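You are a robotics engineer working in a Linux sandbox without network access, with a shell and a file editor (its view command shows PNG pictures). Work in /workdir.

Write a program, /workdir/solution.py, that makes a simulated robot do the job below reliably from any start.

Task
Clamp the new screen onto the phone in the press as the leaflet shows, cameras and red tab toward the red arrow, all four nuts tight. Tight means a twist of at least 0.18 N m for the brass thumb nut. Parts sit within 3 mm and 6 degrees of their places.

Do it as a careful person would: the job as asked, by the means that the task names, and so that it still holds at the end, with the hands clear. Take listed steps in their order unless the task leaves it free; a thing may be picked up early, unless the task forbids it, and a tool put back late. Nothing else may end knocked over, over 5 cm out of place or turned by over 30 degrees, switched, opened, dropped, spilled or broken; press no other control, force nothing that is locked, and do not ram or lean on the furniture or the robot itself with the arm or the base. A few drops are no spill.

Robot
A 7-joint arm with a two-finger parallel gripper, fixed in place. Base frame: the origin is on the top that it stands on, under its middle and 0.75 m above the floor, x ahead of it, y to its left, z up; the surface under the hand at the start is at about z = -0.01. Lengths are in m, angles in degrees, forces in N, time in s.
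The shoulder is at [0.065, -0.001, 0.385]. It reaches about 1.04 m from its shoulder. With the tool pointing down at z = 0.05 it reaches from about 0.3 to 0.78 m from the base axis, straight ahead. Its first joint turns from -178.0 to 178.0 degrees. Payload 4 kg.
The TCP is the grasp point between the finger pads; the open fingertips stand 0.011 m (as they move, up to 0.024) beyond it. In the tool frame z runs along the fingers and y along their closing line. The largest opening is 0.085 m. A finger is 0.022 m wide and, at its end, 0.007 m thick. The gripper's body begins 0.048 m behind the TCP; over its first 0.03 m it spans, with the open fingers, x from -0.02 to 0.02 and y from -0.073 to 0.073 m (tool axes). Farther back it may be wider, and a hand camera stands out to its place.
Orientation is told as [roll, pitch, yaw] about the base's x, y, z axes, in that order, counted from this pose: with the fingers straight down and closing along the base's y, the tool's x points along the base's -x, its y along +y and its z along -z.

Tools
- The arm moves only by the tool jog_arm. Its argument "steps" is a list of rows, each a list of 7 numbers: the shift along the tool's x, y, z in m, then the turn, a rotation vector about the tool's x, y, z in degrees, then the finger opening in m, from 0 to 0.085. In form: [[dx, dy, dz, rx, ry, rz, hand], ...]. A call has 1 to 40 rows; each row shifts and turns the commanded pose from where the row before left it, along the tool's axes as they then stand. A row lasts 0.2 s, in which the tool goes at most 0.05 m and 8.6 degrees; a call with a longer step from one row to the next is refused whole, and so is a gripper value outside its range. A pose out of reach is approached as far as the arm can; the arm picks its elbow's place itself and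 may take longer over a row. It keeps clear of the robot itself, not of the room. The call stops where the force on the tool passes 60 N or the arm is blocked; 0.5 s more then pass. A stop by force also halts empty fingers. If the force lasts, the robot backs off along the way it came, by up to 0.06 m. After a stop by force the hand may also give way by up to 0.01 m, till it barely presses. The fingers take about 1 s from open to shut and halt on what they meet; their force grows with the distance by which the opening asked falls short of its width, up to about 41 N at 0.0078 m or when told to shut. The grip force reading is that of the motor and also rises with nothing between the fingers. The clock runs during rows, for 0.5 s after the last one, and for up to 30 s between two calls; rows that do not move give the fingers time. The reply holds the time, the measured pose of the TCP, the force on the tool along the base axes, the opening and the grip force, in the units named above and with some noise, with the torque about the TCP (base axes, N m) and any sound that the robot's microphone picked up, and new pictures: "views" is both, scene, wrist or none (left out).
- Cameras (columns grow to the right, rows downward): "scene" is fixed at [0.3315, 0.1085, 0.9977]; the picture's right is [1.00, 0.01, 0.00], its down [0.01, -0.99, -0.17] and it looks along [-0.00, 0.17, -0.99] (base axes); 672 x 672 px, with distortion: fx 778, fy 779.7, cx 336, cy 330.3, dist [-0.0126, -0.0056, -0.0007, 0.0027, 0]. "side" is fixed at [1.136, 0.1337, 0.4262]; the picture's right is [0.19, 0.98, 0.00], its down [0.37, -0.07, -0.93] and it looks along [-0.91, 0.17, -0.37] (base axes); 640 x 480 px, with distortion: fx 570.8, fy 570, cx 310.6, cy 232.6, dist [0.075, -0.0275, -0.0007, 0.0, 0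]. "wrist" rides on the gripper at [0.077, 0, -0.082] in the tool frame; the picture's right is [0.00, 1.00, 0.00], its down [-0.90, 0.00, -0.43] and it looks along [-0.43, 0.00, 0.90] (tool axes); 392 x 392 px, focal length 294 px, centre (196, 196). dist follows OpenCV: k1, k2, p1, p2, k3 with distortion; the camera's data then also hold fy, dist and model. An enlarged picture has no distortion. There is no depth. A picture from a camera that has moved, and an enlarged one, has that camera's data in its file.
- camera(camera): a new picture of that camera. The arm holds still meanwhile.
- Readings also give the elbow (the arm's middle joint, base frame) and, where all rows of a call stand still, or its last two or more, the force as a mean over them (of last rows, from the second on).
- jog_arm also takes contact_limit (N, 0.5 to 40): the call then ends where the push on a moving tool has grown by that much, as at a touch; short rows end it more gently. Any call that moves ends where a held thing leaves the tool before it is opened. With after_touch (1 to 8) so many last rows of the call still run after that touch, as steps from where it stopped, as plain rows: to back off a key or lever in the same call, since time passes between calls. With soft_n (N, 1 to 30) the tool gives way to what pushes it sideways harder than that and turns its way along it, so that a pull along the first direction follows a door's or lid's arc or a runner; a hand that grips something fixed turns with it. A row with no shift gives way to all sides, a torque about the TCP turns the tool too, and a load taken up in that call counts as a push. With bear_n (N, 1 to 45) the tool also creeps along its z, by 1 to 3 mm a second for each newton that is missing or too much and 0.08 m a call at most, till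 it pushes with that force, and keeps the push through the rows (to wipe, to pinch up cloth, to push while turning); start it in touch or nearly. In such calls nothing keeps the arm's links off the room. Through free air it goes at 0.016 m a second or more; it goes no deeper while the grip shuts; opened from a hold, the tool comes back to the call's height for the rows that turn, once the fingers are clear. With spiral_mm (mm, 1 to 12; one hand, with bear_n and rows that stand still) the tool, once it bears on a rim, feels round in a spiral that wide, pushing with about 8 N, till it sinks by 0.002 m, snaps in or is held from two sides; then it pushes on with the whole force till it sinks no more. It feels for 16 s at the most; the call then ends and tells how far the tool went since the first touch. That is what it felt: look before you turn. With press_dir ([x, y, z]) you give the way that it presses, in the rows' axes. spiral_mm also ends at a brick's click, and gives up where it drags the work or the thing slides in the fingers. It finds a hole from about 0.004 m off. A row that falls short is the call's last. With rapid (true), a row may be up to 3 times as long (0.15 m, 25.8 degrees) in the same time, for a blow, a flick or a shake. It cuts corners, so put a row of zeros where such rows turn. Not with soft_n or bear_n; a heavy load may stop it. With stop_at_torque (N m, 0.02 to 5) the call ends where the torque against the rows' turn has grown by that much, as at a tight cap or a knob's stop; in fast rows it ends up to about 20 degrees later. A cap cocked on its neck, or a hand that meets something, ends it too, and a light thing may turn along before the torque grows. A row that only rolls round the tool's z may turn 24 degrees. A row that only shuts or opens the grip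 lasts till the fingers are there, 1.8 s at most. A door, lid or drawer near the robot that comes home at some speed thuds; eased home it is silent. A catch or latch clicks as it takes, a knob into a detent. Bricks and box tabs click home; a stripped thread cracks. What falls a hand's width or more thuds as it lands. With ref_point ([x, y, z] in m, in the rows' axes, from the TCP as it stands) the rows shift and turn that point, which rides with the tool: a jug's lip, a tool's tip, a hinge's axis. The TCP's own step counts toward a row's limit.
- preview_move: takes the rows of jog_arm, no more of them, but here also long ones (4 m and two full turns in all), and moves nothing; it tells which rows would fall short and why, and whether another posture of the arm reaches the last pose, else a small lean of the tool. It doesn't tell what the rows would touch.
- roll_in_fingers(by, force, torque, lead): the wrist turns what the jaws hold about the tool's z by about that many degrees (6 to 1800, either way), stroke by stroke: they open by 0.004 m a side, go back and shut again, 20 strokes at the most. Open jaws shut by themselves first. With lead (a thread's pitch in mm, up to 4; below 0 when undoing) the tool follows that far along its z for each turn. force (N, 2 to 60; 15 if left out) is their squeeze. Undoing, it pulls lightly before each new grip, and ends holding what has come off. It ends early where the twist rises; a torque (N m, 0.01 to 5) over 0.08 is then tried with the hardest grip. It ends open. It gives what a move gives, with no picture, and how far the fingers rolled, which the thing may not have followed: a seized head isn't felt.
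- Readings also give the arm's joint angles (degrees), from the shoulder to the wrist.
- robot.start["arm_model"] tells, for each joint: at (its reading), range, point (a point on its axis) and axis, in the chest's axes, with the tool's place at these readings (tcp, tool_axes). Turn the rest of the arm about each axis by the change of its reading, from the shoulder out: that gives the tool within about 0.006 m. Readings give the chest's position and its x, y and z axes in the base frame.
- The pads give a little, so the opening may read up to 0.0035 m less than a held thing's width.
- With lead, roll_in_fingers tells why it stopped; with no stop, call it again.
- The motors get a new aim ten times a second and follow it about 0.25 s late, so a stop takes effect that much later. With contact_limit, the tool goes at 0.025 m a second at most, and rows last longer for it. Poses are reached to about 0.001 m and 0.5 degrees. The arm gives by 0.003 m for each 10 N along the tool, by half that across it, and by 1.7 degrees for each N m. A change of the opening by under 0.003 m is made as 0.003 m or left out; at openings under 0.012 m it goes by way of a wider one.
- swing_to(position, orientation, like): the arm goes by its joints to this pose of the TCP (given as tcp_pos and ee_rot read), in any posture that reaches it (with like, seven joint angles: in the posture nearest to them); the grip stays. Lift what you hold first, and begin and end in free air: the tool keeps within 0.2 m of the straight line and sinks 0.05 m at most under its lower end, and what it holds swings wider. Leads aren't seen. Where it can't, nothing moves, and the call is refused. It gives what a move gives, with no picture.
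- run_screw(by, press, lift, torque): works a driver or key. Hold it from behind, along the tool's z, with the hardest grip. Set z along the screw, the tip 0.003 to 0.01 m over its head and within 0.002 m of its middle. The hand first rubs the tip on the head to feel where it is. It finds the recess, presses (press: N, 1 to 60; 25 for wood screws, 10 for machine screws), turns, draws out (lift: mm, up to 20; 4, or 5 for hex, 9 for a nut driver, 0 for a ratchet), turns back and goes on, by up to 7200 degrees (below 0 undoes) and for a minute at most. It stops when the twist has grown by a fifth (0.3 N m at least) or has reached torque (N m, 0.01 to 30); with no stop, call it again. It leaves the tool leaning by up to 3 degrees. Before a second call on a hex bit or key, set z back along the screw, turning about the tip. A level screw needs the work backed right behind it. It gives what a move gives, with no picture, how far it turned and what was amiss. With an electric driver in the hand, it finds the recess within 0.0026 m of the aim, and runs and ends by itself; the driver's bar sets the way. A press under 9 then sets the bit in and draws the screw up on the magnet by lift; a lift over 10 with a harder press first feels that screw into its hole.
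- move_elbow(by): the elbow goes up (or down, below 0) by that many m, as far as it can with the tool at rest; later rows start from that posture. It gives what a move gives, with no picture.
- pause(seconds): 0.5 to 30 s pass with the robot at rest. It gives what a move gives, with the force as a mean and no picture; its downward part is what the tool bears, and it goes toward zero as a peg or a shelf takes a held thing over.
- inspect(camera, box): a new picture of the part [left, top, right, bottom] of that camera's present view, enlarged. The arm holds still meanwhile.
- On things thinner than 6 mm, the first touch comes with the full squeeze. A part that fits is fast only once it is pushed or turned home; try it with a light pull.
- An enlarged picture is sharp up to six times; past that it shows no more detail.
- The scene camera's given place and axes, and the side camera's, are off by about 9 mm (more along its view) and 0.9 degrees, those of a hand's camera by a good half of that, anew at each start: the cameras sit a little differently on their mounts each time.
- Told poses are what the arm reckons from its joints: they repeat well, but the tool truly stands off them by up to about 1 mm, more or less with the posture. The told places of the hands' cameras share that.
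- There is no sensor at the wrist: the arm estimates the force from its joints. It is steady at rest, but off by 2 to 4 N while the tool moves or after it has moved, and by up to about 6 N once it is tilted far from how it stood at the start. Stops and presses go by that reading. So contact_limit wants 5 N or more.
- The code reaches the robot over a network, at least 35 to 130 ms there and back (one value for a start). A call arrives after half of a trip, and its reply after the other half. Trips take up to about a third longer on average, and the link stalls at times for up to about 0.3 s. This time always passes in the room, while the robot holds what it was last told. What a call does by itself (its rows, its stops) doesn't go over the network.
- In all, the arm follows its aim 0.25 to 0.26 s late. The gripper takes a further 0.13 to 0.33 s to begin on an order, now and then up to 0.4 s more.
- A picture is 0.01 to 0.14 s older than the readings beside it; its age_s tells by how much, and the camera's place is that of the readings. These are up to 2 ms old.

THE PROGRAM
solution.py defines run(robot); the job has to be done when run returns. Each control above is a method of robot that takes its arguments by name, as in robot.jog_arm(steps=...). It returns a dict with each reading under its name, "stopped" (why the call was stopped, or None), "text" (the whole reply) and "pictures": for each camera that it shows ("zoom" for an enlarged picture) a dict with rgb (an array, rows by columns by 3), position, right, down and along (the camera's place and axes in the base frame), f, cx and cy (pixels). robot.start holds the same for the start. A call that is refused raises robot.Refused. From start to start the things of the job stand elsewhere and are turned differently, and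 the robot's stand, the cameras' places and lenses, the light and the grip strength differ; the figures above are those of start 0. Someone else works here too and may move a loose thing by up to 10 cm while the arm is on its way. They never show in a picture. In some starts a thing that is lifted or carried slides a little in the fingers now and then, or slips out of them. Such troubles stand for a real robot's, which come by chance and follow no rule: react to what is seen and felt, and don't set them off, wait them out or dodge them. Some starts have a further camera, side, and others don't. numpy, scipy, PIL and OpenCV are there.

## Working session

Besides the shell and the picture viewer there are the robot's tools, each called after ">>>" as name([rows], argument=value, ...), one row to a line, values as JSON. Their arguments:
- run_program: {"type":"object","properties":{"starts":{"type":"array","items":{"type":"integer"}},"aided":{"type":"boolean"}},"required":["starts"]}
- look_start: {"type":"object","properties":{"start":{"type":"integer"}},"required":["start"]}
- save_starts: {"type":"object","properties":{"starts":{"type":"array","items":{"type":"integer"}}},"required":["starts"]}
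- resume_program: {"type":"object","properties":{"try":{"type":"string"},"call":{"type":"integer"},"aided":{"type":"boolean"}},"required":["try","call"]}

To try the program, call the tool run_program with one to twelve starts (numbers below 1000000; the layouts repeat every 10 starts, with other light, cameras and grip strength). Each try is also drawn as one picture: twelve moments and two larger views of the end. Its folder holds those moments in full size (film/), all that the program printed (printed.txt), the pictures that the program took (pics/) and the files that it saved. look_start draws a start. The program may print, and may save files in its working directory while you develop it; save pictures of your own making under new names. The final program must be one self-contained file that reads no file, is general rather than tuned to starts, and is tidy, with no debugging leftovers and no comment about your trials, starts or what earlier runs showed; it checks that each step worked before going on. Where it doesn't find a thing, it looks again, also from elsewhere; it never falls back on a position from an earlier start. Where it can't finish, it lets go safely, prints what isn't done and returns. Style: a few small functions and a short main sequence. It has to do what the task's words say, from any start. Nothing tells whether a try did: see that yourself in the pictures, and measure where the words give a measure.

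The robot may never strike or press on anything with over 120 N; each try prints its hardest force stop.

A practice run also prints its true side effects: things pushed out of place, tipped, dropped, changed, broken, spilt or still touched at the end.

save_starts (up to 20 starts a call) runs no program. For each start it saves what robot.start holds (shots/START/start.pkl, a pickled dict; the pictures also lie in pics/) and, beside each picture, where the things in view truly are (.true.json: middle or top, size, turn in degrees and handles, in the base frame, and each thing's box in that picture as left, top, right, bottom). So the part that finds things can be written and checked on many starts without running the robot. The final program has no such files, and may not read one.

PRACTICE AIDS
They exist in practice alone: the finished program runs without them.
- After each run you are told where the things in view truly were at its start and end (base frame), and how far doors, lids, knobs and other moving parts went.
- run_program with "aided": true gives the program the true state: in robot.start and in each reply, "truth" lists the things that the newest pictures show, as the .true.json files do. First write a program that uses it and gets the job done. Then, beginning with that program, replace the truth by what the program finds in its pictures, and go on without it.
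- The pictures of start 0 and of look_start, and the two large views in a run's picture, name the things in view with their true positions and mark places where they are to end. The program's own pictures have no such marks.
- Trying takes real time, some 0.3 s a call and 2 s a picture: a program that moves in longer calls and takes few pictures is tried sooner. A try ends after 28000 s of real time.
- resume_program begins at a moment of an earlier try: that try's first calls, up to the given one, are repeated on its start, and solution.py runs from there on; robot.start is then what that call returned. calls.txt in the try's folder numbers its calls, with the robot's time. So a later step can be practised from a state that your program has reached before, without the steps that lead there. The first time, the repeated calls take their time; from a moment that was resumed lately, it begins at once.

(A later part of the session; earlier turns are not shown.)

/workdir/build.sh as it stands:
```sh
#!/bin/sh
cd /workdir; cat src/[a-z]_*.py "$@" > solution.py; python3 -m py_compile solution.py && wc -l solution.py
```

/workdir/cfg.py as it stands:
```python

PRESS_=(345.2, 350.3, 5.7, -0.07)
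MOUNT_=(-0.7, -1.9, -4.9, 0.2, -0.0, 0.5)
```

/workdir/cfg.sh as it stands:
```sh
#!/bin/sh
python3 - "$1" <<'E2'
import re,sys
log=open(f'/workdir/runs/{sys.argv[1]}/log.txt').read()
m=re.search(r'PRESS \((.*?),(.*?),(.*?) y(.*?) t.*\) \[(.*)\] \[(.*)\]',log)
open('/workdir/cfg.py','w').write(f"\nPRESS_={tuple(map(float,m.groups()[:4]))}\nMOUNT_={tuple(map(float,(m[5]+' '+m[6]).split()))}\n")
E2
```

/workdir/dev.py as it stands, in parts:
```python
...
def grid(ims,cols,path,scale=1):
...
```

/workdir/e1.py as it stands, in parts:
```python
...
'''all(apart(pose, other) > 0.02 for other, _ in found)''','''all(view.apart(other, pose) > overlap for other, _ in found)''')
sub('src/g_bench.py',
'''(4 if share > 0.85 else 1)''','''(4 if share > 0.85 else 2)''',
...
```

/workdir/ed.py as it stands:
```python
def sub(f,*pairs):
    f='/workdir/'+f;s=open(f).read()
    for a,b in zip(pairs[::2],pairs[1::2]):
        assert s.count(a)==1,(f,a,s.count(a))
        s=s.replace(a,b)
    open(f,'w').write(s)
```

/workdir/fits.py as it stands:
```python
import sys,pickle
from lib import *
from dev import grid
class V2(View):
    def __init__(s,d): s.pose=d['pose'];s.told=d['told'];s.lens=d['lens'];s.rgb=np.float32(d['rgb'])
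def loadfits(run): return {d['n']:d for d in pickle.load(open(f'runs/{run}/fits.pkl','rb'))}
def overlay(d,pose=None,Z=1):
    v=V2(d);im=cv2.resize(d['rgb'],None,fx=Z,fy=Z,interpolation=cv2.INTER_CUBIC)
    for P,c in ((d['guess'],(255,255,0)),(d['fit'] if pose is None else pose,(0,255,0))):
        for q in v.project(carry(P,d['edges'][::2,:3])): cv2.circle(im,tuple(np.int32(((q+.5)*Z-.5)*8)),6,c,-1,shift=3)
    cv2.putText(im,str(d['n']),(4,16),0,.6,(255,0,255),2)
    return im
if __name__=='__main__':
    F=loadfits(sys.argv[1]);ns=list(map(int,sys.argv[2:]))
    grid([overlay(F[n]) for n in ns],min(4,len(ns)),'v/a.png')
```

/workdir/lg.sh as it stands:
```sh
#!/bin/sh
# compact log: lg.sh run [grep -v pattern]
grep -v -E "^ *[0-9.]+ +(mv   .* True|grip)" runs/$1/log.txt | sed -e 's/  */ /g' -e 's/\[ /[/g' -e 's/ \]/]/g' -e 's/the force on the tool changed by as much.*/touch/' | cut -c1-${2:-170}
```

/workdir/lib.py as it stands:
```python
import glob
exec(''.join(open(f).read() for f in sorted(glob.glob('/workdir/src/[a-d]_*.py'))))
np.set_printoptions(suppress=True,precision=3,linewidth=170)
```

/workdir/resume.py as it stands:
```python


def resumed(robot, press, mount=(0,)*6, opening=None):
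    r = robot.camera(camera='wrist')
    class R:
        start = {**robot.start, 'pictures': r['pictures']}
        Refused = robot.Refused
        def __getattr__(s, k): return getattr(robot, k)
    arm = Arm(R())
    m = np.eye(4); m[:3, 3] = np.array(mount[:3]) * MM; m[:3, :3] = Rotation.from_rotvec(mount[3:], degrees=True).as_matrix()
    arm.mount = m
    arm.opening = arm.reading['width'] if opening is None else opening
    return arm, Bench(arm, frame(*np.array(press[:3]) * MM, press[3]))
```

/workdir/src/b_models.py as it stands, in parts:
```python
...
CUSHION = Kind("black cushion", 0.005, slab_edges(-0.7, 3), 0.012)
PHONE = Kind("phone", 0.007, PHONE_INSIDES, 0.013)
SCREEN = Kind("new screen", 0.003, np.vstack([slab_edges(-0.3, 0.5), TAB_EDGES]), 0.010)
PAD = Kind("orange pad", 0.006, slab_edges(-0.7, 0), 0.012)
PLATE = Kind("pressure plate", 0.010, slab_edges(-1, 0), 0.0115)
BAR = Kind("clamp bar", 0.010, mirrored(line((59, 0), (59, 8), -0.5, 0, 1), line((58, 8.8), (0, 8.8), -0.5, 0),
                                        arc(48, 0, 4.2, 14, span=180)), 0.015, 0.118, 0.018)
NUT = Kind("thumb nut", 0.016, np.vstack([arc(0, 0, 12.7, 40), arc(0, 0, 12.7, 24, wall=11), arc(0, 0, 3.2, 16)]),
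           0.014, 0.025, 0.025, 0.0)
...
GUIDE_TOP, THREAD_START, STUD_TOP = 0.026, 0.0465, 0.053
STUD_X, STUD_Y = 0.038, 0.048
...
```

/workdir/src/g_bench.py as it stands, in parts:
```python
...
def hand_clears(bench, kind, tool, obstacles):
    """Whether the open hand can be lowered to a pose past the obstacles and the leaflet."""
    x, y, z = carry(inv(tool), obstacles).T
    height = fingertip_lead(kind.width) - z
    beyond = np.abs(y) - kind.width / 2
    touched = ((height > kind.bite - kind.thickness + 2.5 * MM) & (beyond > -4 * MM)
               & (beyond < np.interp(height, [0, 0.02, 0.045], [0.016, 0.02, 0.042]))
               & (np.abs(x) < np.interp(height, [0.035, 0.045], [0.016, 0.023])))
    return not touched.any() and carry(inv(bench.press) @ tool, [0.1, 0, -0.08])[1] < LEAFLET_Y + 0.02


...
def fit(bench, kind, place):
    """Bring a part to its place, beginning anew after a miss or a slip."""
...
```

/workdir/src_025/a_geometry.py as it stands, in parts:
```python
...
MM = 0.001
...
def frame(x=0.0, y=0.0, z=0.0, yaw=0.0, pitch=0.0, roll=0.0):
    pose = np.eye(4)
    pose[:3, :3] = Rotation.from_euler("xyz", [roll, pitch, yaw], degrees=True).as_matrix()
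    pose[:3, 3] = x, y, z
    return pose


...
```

```bash
cd /workdir && ./cfg.sh 024_start23 && cat > exp.py <<'E'


def run(robot):
    arm, bench = resumed(robot, PRESS_, MOUNT_)
    press = bench.press
    plan, h = [], 0
    for kind in (CUSHION, PHONE, SCREEN, PAD, PLATE):
        h += kind.thickness
        plan.append((kind, press @ frame(z=h)))
    plan += [(BAR, press @ frame(x=x, z=h + .01, yaw=90)) for x in (STUD_X, -STUD_X)]
    plan += [(NUT, press @ frame(x, s * STUD_Y, THREAD_START + NUT.thickness)) for s in (1, -1) for x in (s * STUD_X, -s * STUD_X)]
    bench.fitted = plan[:FIRST]
    for kind, place in plan[FIRST:LAST]:
        fit(bench, kind, place)
    print('done')
E
echo 'FIRST, LAST = 10, 11' >> cfg.py; ./build.sh resume.py cfg.py exp.py debug.py
```

```text
1136 solution.py
```

>>> resume_program(try="024_start23", call=441)

```text
start 23: the program crashed; ended at 944 s after 107 calls; force stops 0; side effects: none; picture: runs/026_start23/film.png
truly, at the start (base frame, m): black rubber cushion middle [0.301, -0.111, 0.013], turned -40.0 degrees; screenless phone middle [0.242, -0.181, 0.014], turned -40.0 degrees; new screen middle [0.185, -0.248, 0.012], turned -40.0 degrees; orange silicone pad middle [0.473, -0.494, 0.013], turned -48.0 degrees; pressure plate middle [0.538, -0.434, 0.015], turned -48.0 degrees; red clamp bar middle [0.597, -0.38, 0.015], turned -48.0 degrees; red clamp bar middle [0.637, -0.344, 0.015], turned -48.0 degrees; brass thumb nut middle [0.286, -0.311, 0.008], turned 119.0 degrees; brass thumb nut middle [0.534, -0.219, 0.008], turned -75.0 degrees; brass thumb nut middle [0.354, -0.374, 0.008], turned 108.0 degrees; brass thumb nut middle [0.267, -0.382, 0.008], turned -99.0 degrees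; grey press parts mat middle [0.549, -0.424, 0.005], turned -48.0 degrees; screen press leaflet middle [0.578, -0.066, 0.133], turned -43.0 degrees; grey phone mat middle [0.243, -0.179, 0.005], turned -40.0 degrees
truly, at the end (base frame, m): black rubber cushion middle [0.421, -0.279, 0.018], turned -45.0 degrees; screenless phone middle [0.421, -0.279, 0.024], turned -45.0 degrees; new screen middle [0.421, -0.279, 0.029], turned -45.0 degrees; orange silicone pad middle [0.421, -0.279, 0.034], turned -45.0 degrees; pressure plate middle [0.421, -0.279, 0.042], turned -45.0 degrees; red clamp bar middle [0.447, -0.306, 0.052], turned 45.0 degrees; red clamp bar middle [0.393, -0.252, 0.052], turned 45.0 degrees; brass thumb nut middle [0.428, -0.219, 0.07], turned 112.0 degrees; brass thumb nut middle [0.481, -0.272, 0.07], turned -68.0 degrees; brass thumb nut middle [0.409, -0.263, 0.057], turned 109.0 degrees; brass thumb nut middle [0.36, -0.286, 0.07], turned -114.0 degrees; grey press parts mat middle [0.549, -0.424, 0.005], turned -48.0 degrees; return label middle [0.766, -0.506, 0.053], turned -45.0 degrees; wall charger middle [0.699, -0.569, 0.011], turned -45.0 degrees; steel label block middle [0.778, -0.494, 0.026], turned -45.0 degrees; sleeved phone middle [0.619, -0.651, 0.009], turned 45.0 degrees
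Traceback (most recent call last):
  File "solution.py", line 1132, in run
    try: real(robot)
         ~~~~^^^^^^^
  File "solution.py", line 1077, in run
    fit(bench, kind, place)
    ~~~^^^^^^^^^^^^^^^^^^^^
  File "solution.py", line 941, in fit
    parts = [astray] if known else search(bench, kind, fallen=attempt > 0)
                                   ~~~~~~^^^^^^^^^^^^^^^^^^^^^^^^^^^^^^^^^
  File "solution.py", line 1096, in g
    try: r = f(*a, **k)
             ~^^^^^^^^^
  File "solution.py", line 717, in search
    raise Lost(f"no loose {kind.name} was found")
<run_path>.Lost: no loose thumb nut was found
```

```bash
cd /workdir && ./lg.sh 026_start23 150 | grep -v 'share 0.[0-6]' | head -40; python3 - <<'E'
from fits import *
F=loadfits('026_start23')
ns=[n for n in F if F[n]['lens'][0,0]>300][:4]
grid([overlay(F[n]) for n in ns],4,'v/a.png')
E
```

```text
 854.9 fit 6 (360.6,-285.2,78.8 y-44.96 t3.57) d [-1. 1.4 7.6] [-2.6 -2.5 -0.1] share 0.78
 854.9 fit 7 (360.6,-285.9,76.9 y-44.96 t5.17) d [-4.2 4.9 18.7] [-4.1 -3.2 -0.1] share 0.80
 854.9 fit 8 (360.1,-290.2,65.8 y-44.96 t17.10) d [-4.4 4.6 20.6] [-10.5 -13.5 -1.2] share 0.76
 857.5 fit 11 (429.4,-217.6,79.7 y-44.96 t2.11) d [1.9 1.7 8.5] [1.6 1.4 -0.] share 0.79
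 857.5 fit 12 (412.4,-263.4,66.5 y-44.96 t18.37) d [-0.8 -2.7 -4.7] [1.6 18.3 -0.3] share 0.75
 857.5 fit 14 (410.4,-263.8,63.0 y-44.96 t17.74) d [3.3 1.7 4.8] [0.1 17.7 -0.] share 0.79
 857.5 fit 15 (404.8,-264.9,52.9 y-44.96 t15.15) d [5.4 4.1 7.7] [-3.9 14.6 0.5] share 0.71
 857.5 fit 20 (483.3,-271.2,80.8 y-44.96 t3.70) d [1.9 2.9 9.6] [-3.7 -0.1 -0.] share 0.72
 857.5 FOUND thumb nut (410.4,-263.8,63.0 y-44.96 t17.74)
 857.5 !! pick_up the thumb nut is out of reach
 857.5 !! carry_in the thumb nut is out of reach
 859.6 !! NOT IN PLACE thumb nut False
 861.5 fit 37 (414.9,-264.8,70.6 y-44.96 t17.02) d [1. 0. -0.6] [-2.1 16.9 0.3] share 0.85
 861.5 fit 39 (405.2,-262.7,54.7 y-44.96 t22.27) d [7.3 4.3 9.5] [-17.2 14.2 2.2] share 0.75
 861.5 fit 41 (483.2,-271.8,80.5 y-44.96 t5.76) d [2.2 1.4 9.3] [-3. 4.9 0.1] share 0.75
 861.5 fit 42 (480.2,-271.0,72.1 y-44.96 t13.28) d [3.4 2.7 13.9] [-6. 11.8 0.6] share 0.74
 861.5 FOUND thumb nut (414.9,-264.8,70.6 y-44.96 t17.02)
 865.9 fit 64 (411.4,-265.5,65.4 y-45.01 t18.25) d [-0.4 -2.7 -5.6] [2.5 1.4 -0.] share 1.00
 865.9 !! pick_up the thumb nut is out of reach
 865.9 !! carry_in the thumb nut is out of reach
 868.2 !! NOT IN PLACE thumb nut False
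 870.2 fit 65 (414.3,-267.3,75.6 y-44.96 t16.92) d [5.4 -0.5 4.4] [-0.4 16.9 0.1] share 0.86
 870.2 fit 66 (481.5,-270.2,72.3 y-44.96 t11.03) d [2.8 -1.2 14.1] [9. 6.4 -0.5] share 0.84
 870.2 fit 67 (481.6,-270.6,73.8 y-44.96 t10.91) d [0.4 -0.3 2.6] [8.7 6.7 -0.5] share 0.88
 870.2 fit 71 (360.7,-285.7,77.9 y-44.96 t1.07) d [7.3 2.5 19.7] [0.9 0.6 -0.] share 0.88
 870.2 FOUND thumb nut (414.3,-267.3,75.6 y-44.96 t16.92)
 873.8 fit 78 (411.6,-265.4,65.5 y-44.97 t18.24) d [-0.2 -0.5 -10.7] [1. 1.3 -0.] share 0.99
 873.8 !! pick_up the thumb nut is out of reach
 873.8 !! carry_in the thumb nut is out of reach
 876.2 !! NOT IN PLACE thumb nut False
 878.3 fit 79 (414.2,-267.6,75.6 y-44.96 t17.98) d [4.5 0.7 4.4] [0.3 18. -0.] share 0.80
 878.3 fit 80 (481.8,-271.1,74.6 y-44.96 t13.15) d [3.5 -2.2 16.4] [9.9 8.6 -0.8] share 0.90
 878.3 fit 81 (359.9,-285.5,76.4 y-44.96 t3.08) d [5.5 1.5 18.2] [2.7 1.4 -0.] share 0.79
 878.3 fit 82 (361.7,-286.4,80.4 y-44.96 t1.60) d [1.6 0.3 9.2] [1.6 -0.4 0.] share 0.80
 878.3 fit 84 (426.9,-214.6,71.1 y-44.96 t5.98) d [3.8 -1. 12.9] [2.9 5.2 -0.1] share 0.71
 878.3 fit 85 (428.5,-218.0,78.2 y-44.96 t1.42) d [0.5 -0.1 7.] [-0.1 1.4 0.] share 0.81
 880.5 fit 92 (430.8,-218.9,82.8 y-44.96 t1.37) d [2.3 1.2 11.6] [0.4 1.3 -0.] share 0.75
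 880.5 fit 98 (413.7,-264.6,69.7 y-44.96 t15.05) d [1.6 -0.1 -1.5] [-4.2 14.4 0.5] share 0.76
 880.5 fit 99 (410.5,-263.9,63.2 y-44.96 t21.41) d [4.6 1.9 5.] [-14.8 15.4 2.] share 0.84
 880.5 fit 100 (409.3,-263.7,60.9 y-44.96 t20.26) d [9.4 5.1 15.7] [-14.3 14.4 1.8] share 0.81
```

View /workdir/v/a.png

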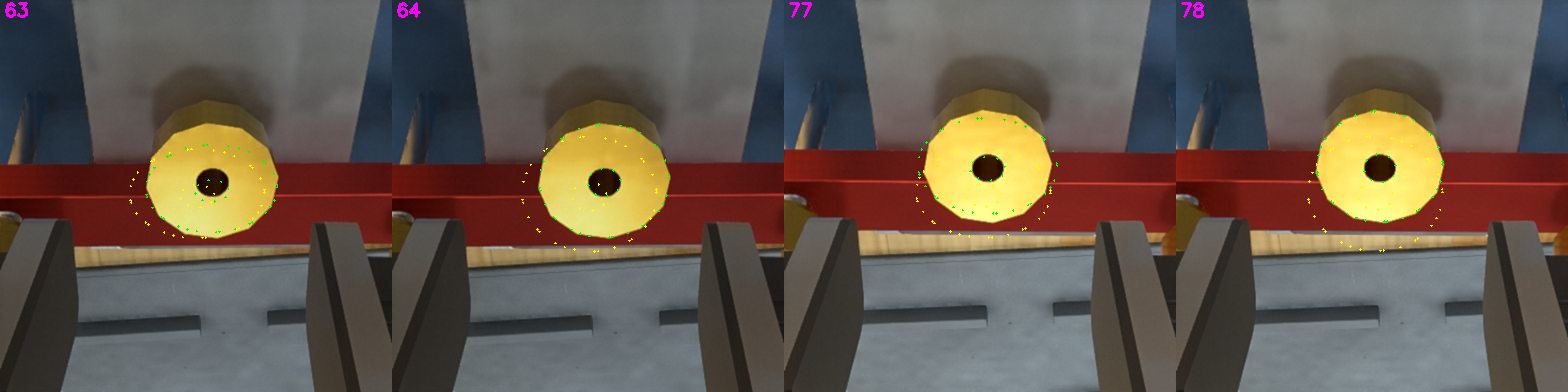

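```bash
cd /workdir && python3 - <<'E'
from ed import sub
sub('src/g_bench.py','''    touched = ((height > kind.bite - kind.thickness + 2.5 * MM) & (beyond > -4 * MM)''',
'''    least_bite = min(kind.thickness - 2.5 * MM, 6 * MM)
    touched = ((height > kind.bite - least_bite) & (beyond > -4 * MM)''')
E
./build.sh resume.py cfg.py exp.py debug.py
```

```text
1137 solution.py
```

>>> resume_program(try="024_start23", call=441)

```text
start 23: the program ran to its end; ended at 876 s after 37 calls; force stops 0; side effects: none; picture: runs/027_start23/film.png
truly, at the start (base frame, m): black rubber cushion middle [0.301, -0.111, 0.013], turned -40.0 degrees; screenless phone middle [0.242, -0.181, 0.014], turned -40.0 degrees; new screen middle [0.185, -0.248, 0.012], turned -40.0 degrees; orange silicone pad middle [0.473, -0.494, 0.013], turned -48.0 degrees; pressure plate middle [0.538, -0.434, 0.015], turned -48.0 degrees; red clamp bar middle [0.597, -0.38, 0.015], turned -48.0 degrees; red clamp bar middle [0.637, -0.344, 0.015], turned -48.0 degrees; brass thumb nut middle [0.286, -0.311, 0.008], turned 119.0 degrees; brass thumb nut middle [0.534, -0.219, 0.008], turned -75.0 degrees; brass thumb nut middle [0.354, -0.374, 0.008], turned 108.0 degrees; brass thumb nut middle [0.267, -0.382, 0.008], turned -99.0 degrees; grey press parts mat middle [0.549, -0.424, 0.005], turned -48.0 degrees; screen press leaflet middle [0.578, -0.066, 0.133], turned -43.0 degrees; grey phone mat middle [0.243, -0.179, 0.005], turned -40.0 degrees
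truly, at the end (base frame, m): black rubber cushion middle [0.421, -0.279, 0.018], turned -45.0 degrees; screenless phone middle [0.421, -0.279, 0.024], turned -45.0 degrees; new screen middle [0.421, -0.279, 0.029], turned -45.0 degrees; orange silicone pad middle [0.421, -0.279, 0.034], turned -45.0 degrees; pressure plate middle [0.421, -0.279, 0.042], turned -45.0 degrees; red clamp bar middle [0.447, -0.306, 0.052], turned 45.0 degrees; red clamp bar middle [0.393, -0.253, 0.052], turned 45.0 degrees; brass thumb nut middle [0.428, -0.219, 0.07], turned 112.0 degrees; brass thumb nut middle [0.481, -0.272, 0.07], turned -68.0 degrees; brass thumb nut middle [0.414, -0.34, 0.07], turned 95.0 degrees; brass thumb nut middle [0.36, -0.286, 0.07], turned -114.0 degrees; grey press parts mat middle [0.549, -0.424, 0.005], turned -48.0 degrees; grey phone mat middle [0.243, -0.179, 0.005], turned -40.0 degrees; screen press leaflet middle [0.578, -0.066, 0.133], turned -43.0 degrees; wall charger middle [0.699, -0.569, 0.011], turned -45.0 degrees; sleeved phone middle [0.619, -0.651, 0.009], turned 45.0 degrees
done
```

```bash
cd /workdir && ./lg.sh 027_start23 150 | grep -v 'share 0.[0-8]' | head -30; ./cfg.sh 024_start20; echo 'FIRST, LAST = 1, 3' >> cfg.py; ./build.sh resume.py cfg.py exp.py debug.py
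```

```text
 857.5 FOUND thumb nut (411.0,-263.8,63.5 y-44.96 t18.41)
 862.2 fit 43 (411.6,-265.1,65.1 y-29.21 t18.22) d [0.7 -0.7 2.] [0.5 -0.3 0.] share 1.00
 865.0 mv L (413.6,-267.1,73.6 y-29.21 t18.22) True [0.6 -0.4 -1.6] [-0.1 0.2 0.1] [-31 56 11 87 -13 56 19] [0.2 -2.5 2.] 0.0381 
 867.4 PICKED thumb nut (412.4,-264.7,66.6 y-29.20 t18.08) hold [-0.2 -0. 10.1] [0. 0. 0.]
 870.1 fit 44 (413.6,-340.1,100.1 y-45.10 t0.14) d [-0.6 0.3 -2.7] [-0. -0. -0.] share 1.00
 870.1 HOLD [-0.8 -0.3 12.8] [-0. 0. 0.] at (413.6,-340.1,100.1 y-45.10 t0.14)
 872.8 mv L (414.2,-340.6,90.0 y-44.96 t0.00) True [0.2 -0.2 -1.2] [-0. -0.1 0.1] [-35 49 14 97 -18 35 14] [-2.1 -0.2 2.1] 0.026 
 872.8 fit 45 (414.2,-340.1,78.8 y-45.10 t0.10) d [0.1 -0.1 0.4] [0. -0. -0.] share 1.00
 872.8 HOLD [-0.6 -0.2 12.4] [-0. 0. 0.] at (414.2,-340.1,78.8 y-45.10 t0.10)
 872.8 INSERTED thumb nut
 876.2 fit 46 (414.2,-340.1,78.8 y-44.96 t0.00) d [0.4 0.1 0.1] [-0. -0. -0.] share 0.99
 876.2 INPLACE thumb nut [0.4 0.1 0.1] [0. 0. -0.]
 876.2 END
1137 solution.py
```

>>> resume_program(try="024_start20", call=103)

```text
start 20: the program ran to its end; ended at 576 s after 166 calls; force stops 0; side effects: none; picture: runs/028_start20/film.png
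truly, at the start (base frame, m): black rubber cushion middle [0.134, 0.414, 0.003], turned -1.0 degrees; screenless phone middle [0.132, 0.322, 0.004], turned -1.0 degrees; new screen middle [0.13, 0.234, 0.002], turned -1.0 degrees; orange silicone pad middle [0.58, 0.198, 0.003], turned 9.0 degrees; pressure plate middle [0.566, 0.285, 0.005], turned 9.0 degrees; red clamp bar middle [0.553, 0.364, 0.005], turned 9.0 degrees; red clamp bar middle [0.545, 0.418, 0.005], turned 9.0 degrees; brass thumb nut middle [0.263, 0.461, -0.002], turned 42.0 degrees; brass thumb nut middle [0.419, 0.463, -0.002], turned -123.0 degrees; brass thumb nut middle [0.359, 0.181, -0.002], turned -174.0 degrees; brass thumb nut middle [0.318, 0.24, -0.002], turned -26.0 degrees; grey phone mat middle [0.132, 0.324, -0.005], turned -1.0 degrees; screen press leaflet middle [0.327, 0.619, 0.123], turned 2.0 degrees; screen box middle [-0.18, 0.425, 0.015], turned -4.0 degrees; sleeve box middle [-0.24, 0.565, 0.015], turned 6.0 degrees
truly, at the end (base frame, m): black rubber cushion middle [0.345, 0.35, 0.009], turned 0.0 degrees; screenless phone middle [0.345, 0.35, 0.015], turned 0.0 degrees; new screen middle [0.345, 0.35, 0.02], turned 0.0 degrees; orange silicone pad middle [0.58, 0.198, 0.003], turned 9.0 degrees; pressure plate middle [0.566, 0.285, 0.005], turned 9.0 degrees; red clamp bar middle [0.553, 0.364, 0.005], turned 9.0 degrees; red clamp bar middle [0.545, 0.418, 0.005], turned 9.0 degrees; brass thumb nut middle [0.263, 0.461, -0.002], turned 42.0 degrees; brass thumb nut middle [0.419, 0.463, -0.002], turned -123.0 degrees; brass thumb nut middle [0.359, 0.181, -0.002], turned -174.0 degrees; brass thumb nut middle [0.318, 0.24, -0.002], turned -26.0 degrees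; grey phone mat middle [0.132, 0.324, -0.005], turned -1.0 degrees; grey press parts mat middle [0.563, 0.301, -0.005], turned 9.0 degrees; screen press leaflet middle [0.327, 0.619, 0.123], turned 2.0 degrees; wall charger middle [0.747, 0.342, 0.001], turned 0.0 degrees; return label middle [0.75, 0.434, 0.043], turned 0.0 degrees
done
```

```bash
cd /workdir && ./lg.sh 028_start20 150 | grep -v 'share 0.[0-7]' | head -40
```

```text
 240.1 fit 102 (290.9,352.9,40.3 y-2.47 t18.51) d [-2.2 -3.1 -8.7] [2.1 18.4 -2.7] share 0.80
 240.1 FOUND phone (290.9,352.9,40.3 y-2.47 t18.51)
 269.0 fit 125 (290.2,350.2,36.1 y-2.02 t17.46) d [0.8 -2.9 -4.1] [-2.4 -1. 0.4] share 1.00
 272.1 fit 127 (290.2,349.8,36.5 y-2.04 t17.23) d [-0.2 -0.5 0.4] [0.2 -0.2 -0.] share 1.00
 275.0 mv L (267.2,350.6,46.8 y-2.04 t17.23) True [-0.5 0.6 1.] [0.1 0.2 -0.] [38 55 -16 103 1 32 -52] [1.2 -0.2 1.] 0.0713 
 277.4 PICKED phone (290.4,350.2,37.1 y-2.00 t16.90) hold [25.4 -0. 6.5] [0. 0. 0.]
 277.4 fit 128 (290.6,350.2,35.9 y-1.98 t17.45) d [0.6 -0. -1.1] [-0. 0.5 0.] share 1.00
 277.4 HOLD [25.9 0. 7.6] [-0. -0.5 -0.] at (290.6,350.2,35.9 y-1.98 t17.45)
 281.0 !! ASIDE
 281.0 !! carry_in the phone could not be taken by its middle
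 283.1 mv L (267.6,351.0,-10.0 y-2.01 t16.40) False [-16.5 -0.2 -58.2] [-0. -0.1 -0.] [38 55 -17 103 2 33 -53] [0. -0.6 1.6] 0.058 stopped in row 7: t
 285.5 !! NOT IN PLACE phone False
 316.6 fit 190 (289.3,351.3,34.1 y-1.01 t13.24) d [-1.4 -1.6 -2.8] [0.4 0.2 -1.] share 0.80
 316.6 fit 213 (289.3,351.3,34.1 y-1.06 t13.26) d [0.9 1.4 -0.4] [0.4 1.3 -175.2] share 0.80
 316.6 FOUND phone (289.3,351.3,34.1 y-1.01 t13.24)
 346.6 fit 250 (291.3,351.2,36.4 y-1.92 t17.27) d [1.4 -0. 2.7] [-0.4 4. -0.9] share 1.00
 349.9 fit 252 (290.7,350.6,36.6 y-1.97 t17.23) d [-0.6 -0.6 -0.] [0. -0. -0.] share 1.00
 352.7 mv L (267.7,351.4,46.9 y-1.97 t17.23) True [0.7 0.1 0.4] [0.2 0. -0.1] [37 56 -17 103 2 33 -53] [-0.2 -0.3 2.1] 0.0713 
 355.3 PICKED phone (290.6,350.6,36.3 y-2.00 t17.20) hold [24.1 -0. 6.5] [0. 0. 0.]
 355.3 fit 253 (290.9,350.6,36.0 y-2.15 t17.39) d [0.4 -0.1 -0.2] [-0. 0.2 -0.1] share 1.00
 355.3 HOLD [24.5 0.1 6.6] [-0. -0.2 0.1] at (290.9,350.6,36.0 y-2.15 t17.39)
 358.8 !! ASIDE
 358.8 !! carry_in the phone could not be taken by its middle
 360.9 mv L (268.9,351.3,-10.0 y-1.90 t16.95) False [-16.5 0.2 -56.6] [0. 0.1 0.1] [38 55 -16 103 1 33 -52] [-0.4 -0.4 -0.6] 0.058 stopped in row 8: t
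 363.4 !! NOT IN PLACE phone False
 396.8 FOUND phone (288.6,350.8,32.8 y-0.60 t12.53)
 430.1 fit 375 (291.2,350.5,35.7 y-2.18 t17.19) d [2. -0.3 3.4] [0.6 4.7 -1.5] share 1.00
 433.4 fit 377 (291.4,350.6,36.3 y-2.10 t17.04) d [-0. 0.1 0.6] [0.2 -0.1 0.1] share 1.00
 436.3 mv L (268.4,351.4,46.5 y-2.10 t17.04) True [-0. -0.2 -0.4] [0. -0.2 0.1] [37 55 -17 103 2 33 -53] [0.3 -0.2 2.] 0.0713 
 438.9 PICKED phone (291.4,350.5,36.2 y-2.20 t16.80) hold [24.7 -0. 6.5] [0. 0. 0.]
 438.9 fit 378 (291.3,350.7,36.0 y-2.06 t17.17) d [-0. 0.1 -0.2] [-0. 0.4 0.1] share 1.00
 438.9 HOLD [24.7 -0.1 6.7] [-0. -0.4 -0.1] at (291.3,350.7,36.0 y-2.06 t17.17)
 440.5 mv (269.5,351.5,120.0 y-2.16 t17.09) False [0. 0.1 -0.] [0.3 0.4 0.] [36 46 -19 103 0 41 -54] [-0.2 1.2 0.3] 0.0313 stopped in row 4: the held 
 440.5 !! go_aside stopped in row 4: the held thing left the tool; the commanded pose is now the measured one
 440.5 !! carry_in stopped in row 4: the held thing left the tool; the commanded pose is now the measured one
 442.2 !! NOT IN PLACE phone False
 444.2 FOUND phone (254.6,350.5,26.8 y-1.14 t26.63)
 477.6 fit 440 (255.7,349.9,28.1 y-1.18 t28.06) d [1.7 -0.6 0.7] [0.8 -1.4 -0.] share 1.00
 480.6 mv L (254.3,349.9,30.8 y-1.18 t28.06) True [0.4 -0.1 -0.2] [0. 0.3 -0.2] [107 62 34 124 33 -3 -123] [-4.6 1.5 1.] 0.0713 
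 483.1 PICKED phone (255.5,349.9,28.5 y-1.00 t28.33) hold [0.1 -0. 6.5] [0. 0. 0.]
```

```bash
cd /workdir && ./build.sh debug.py
```

```text
1105 solution.py
```

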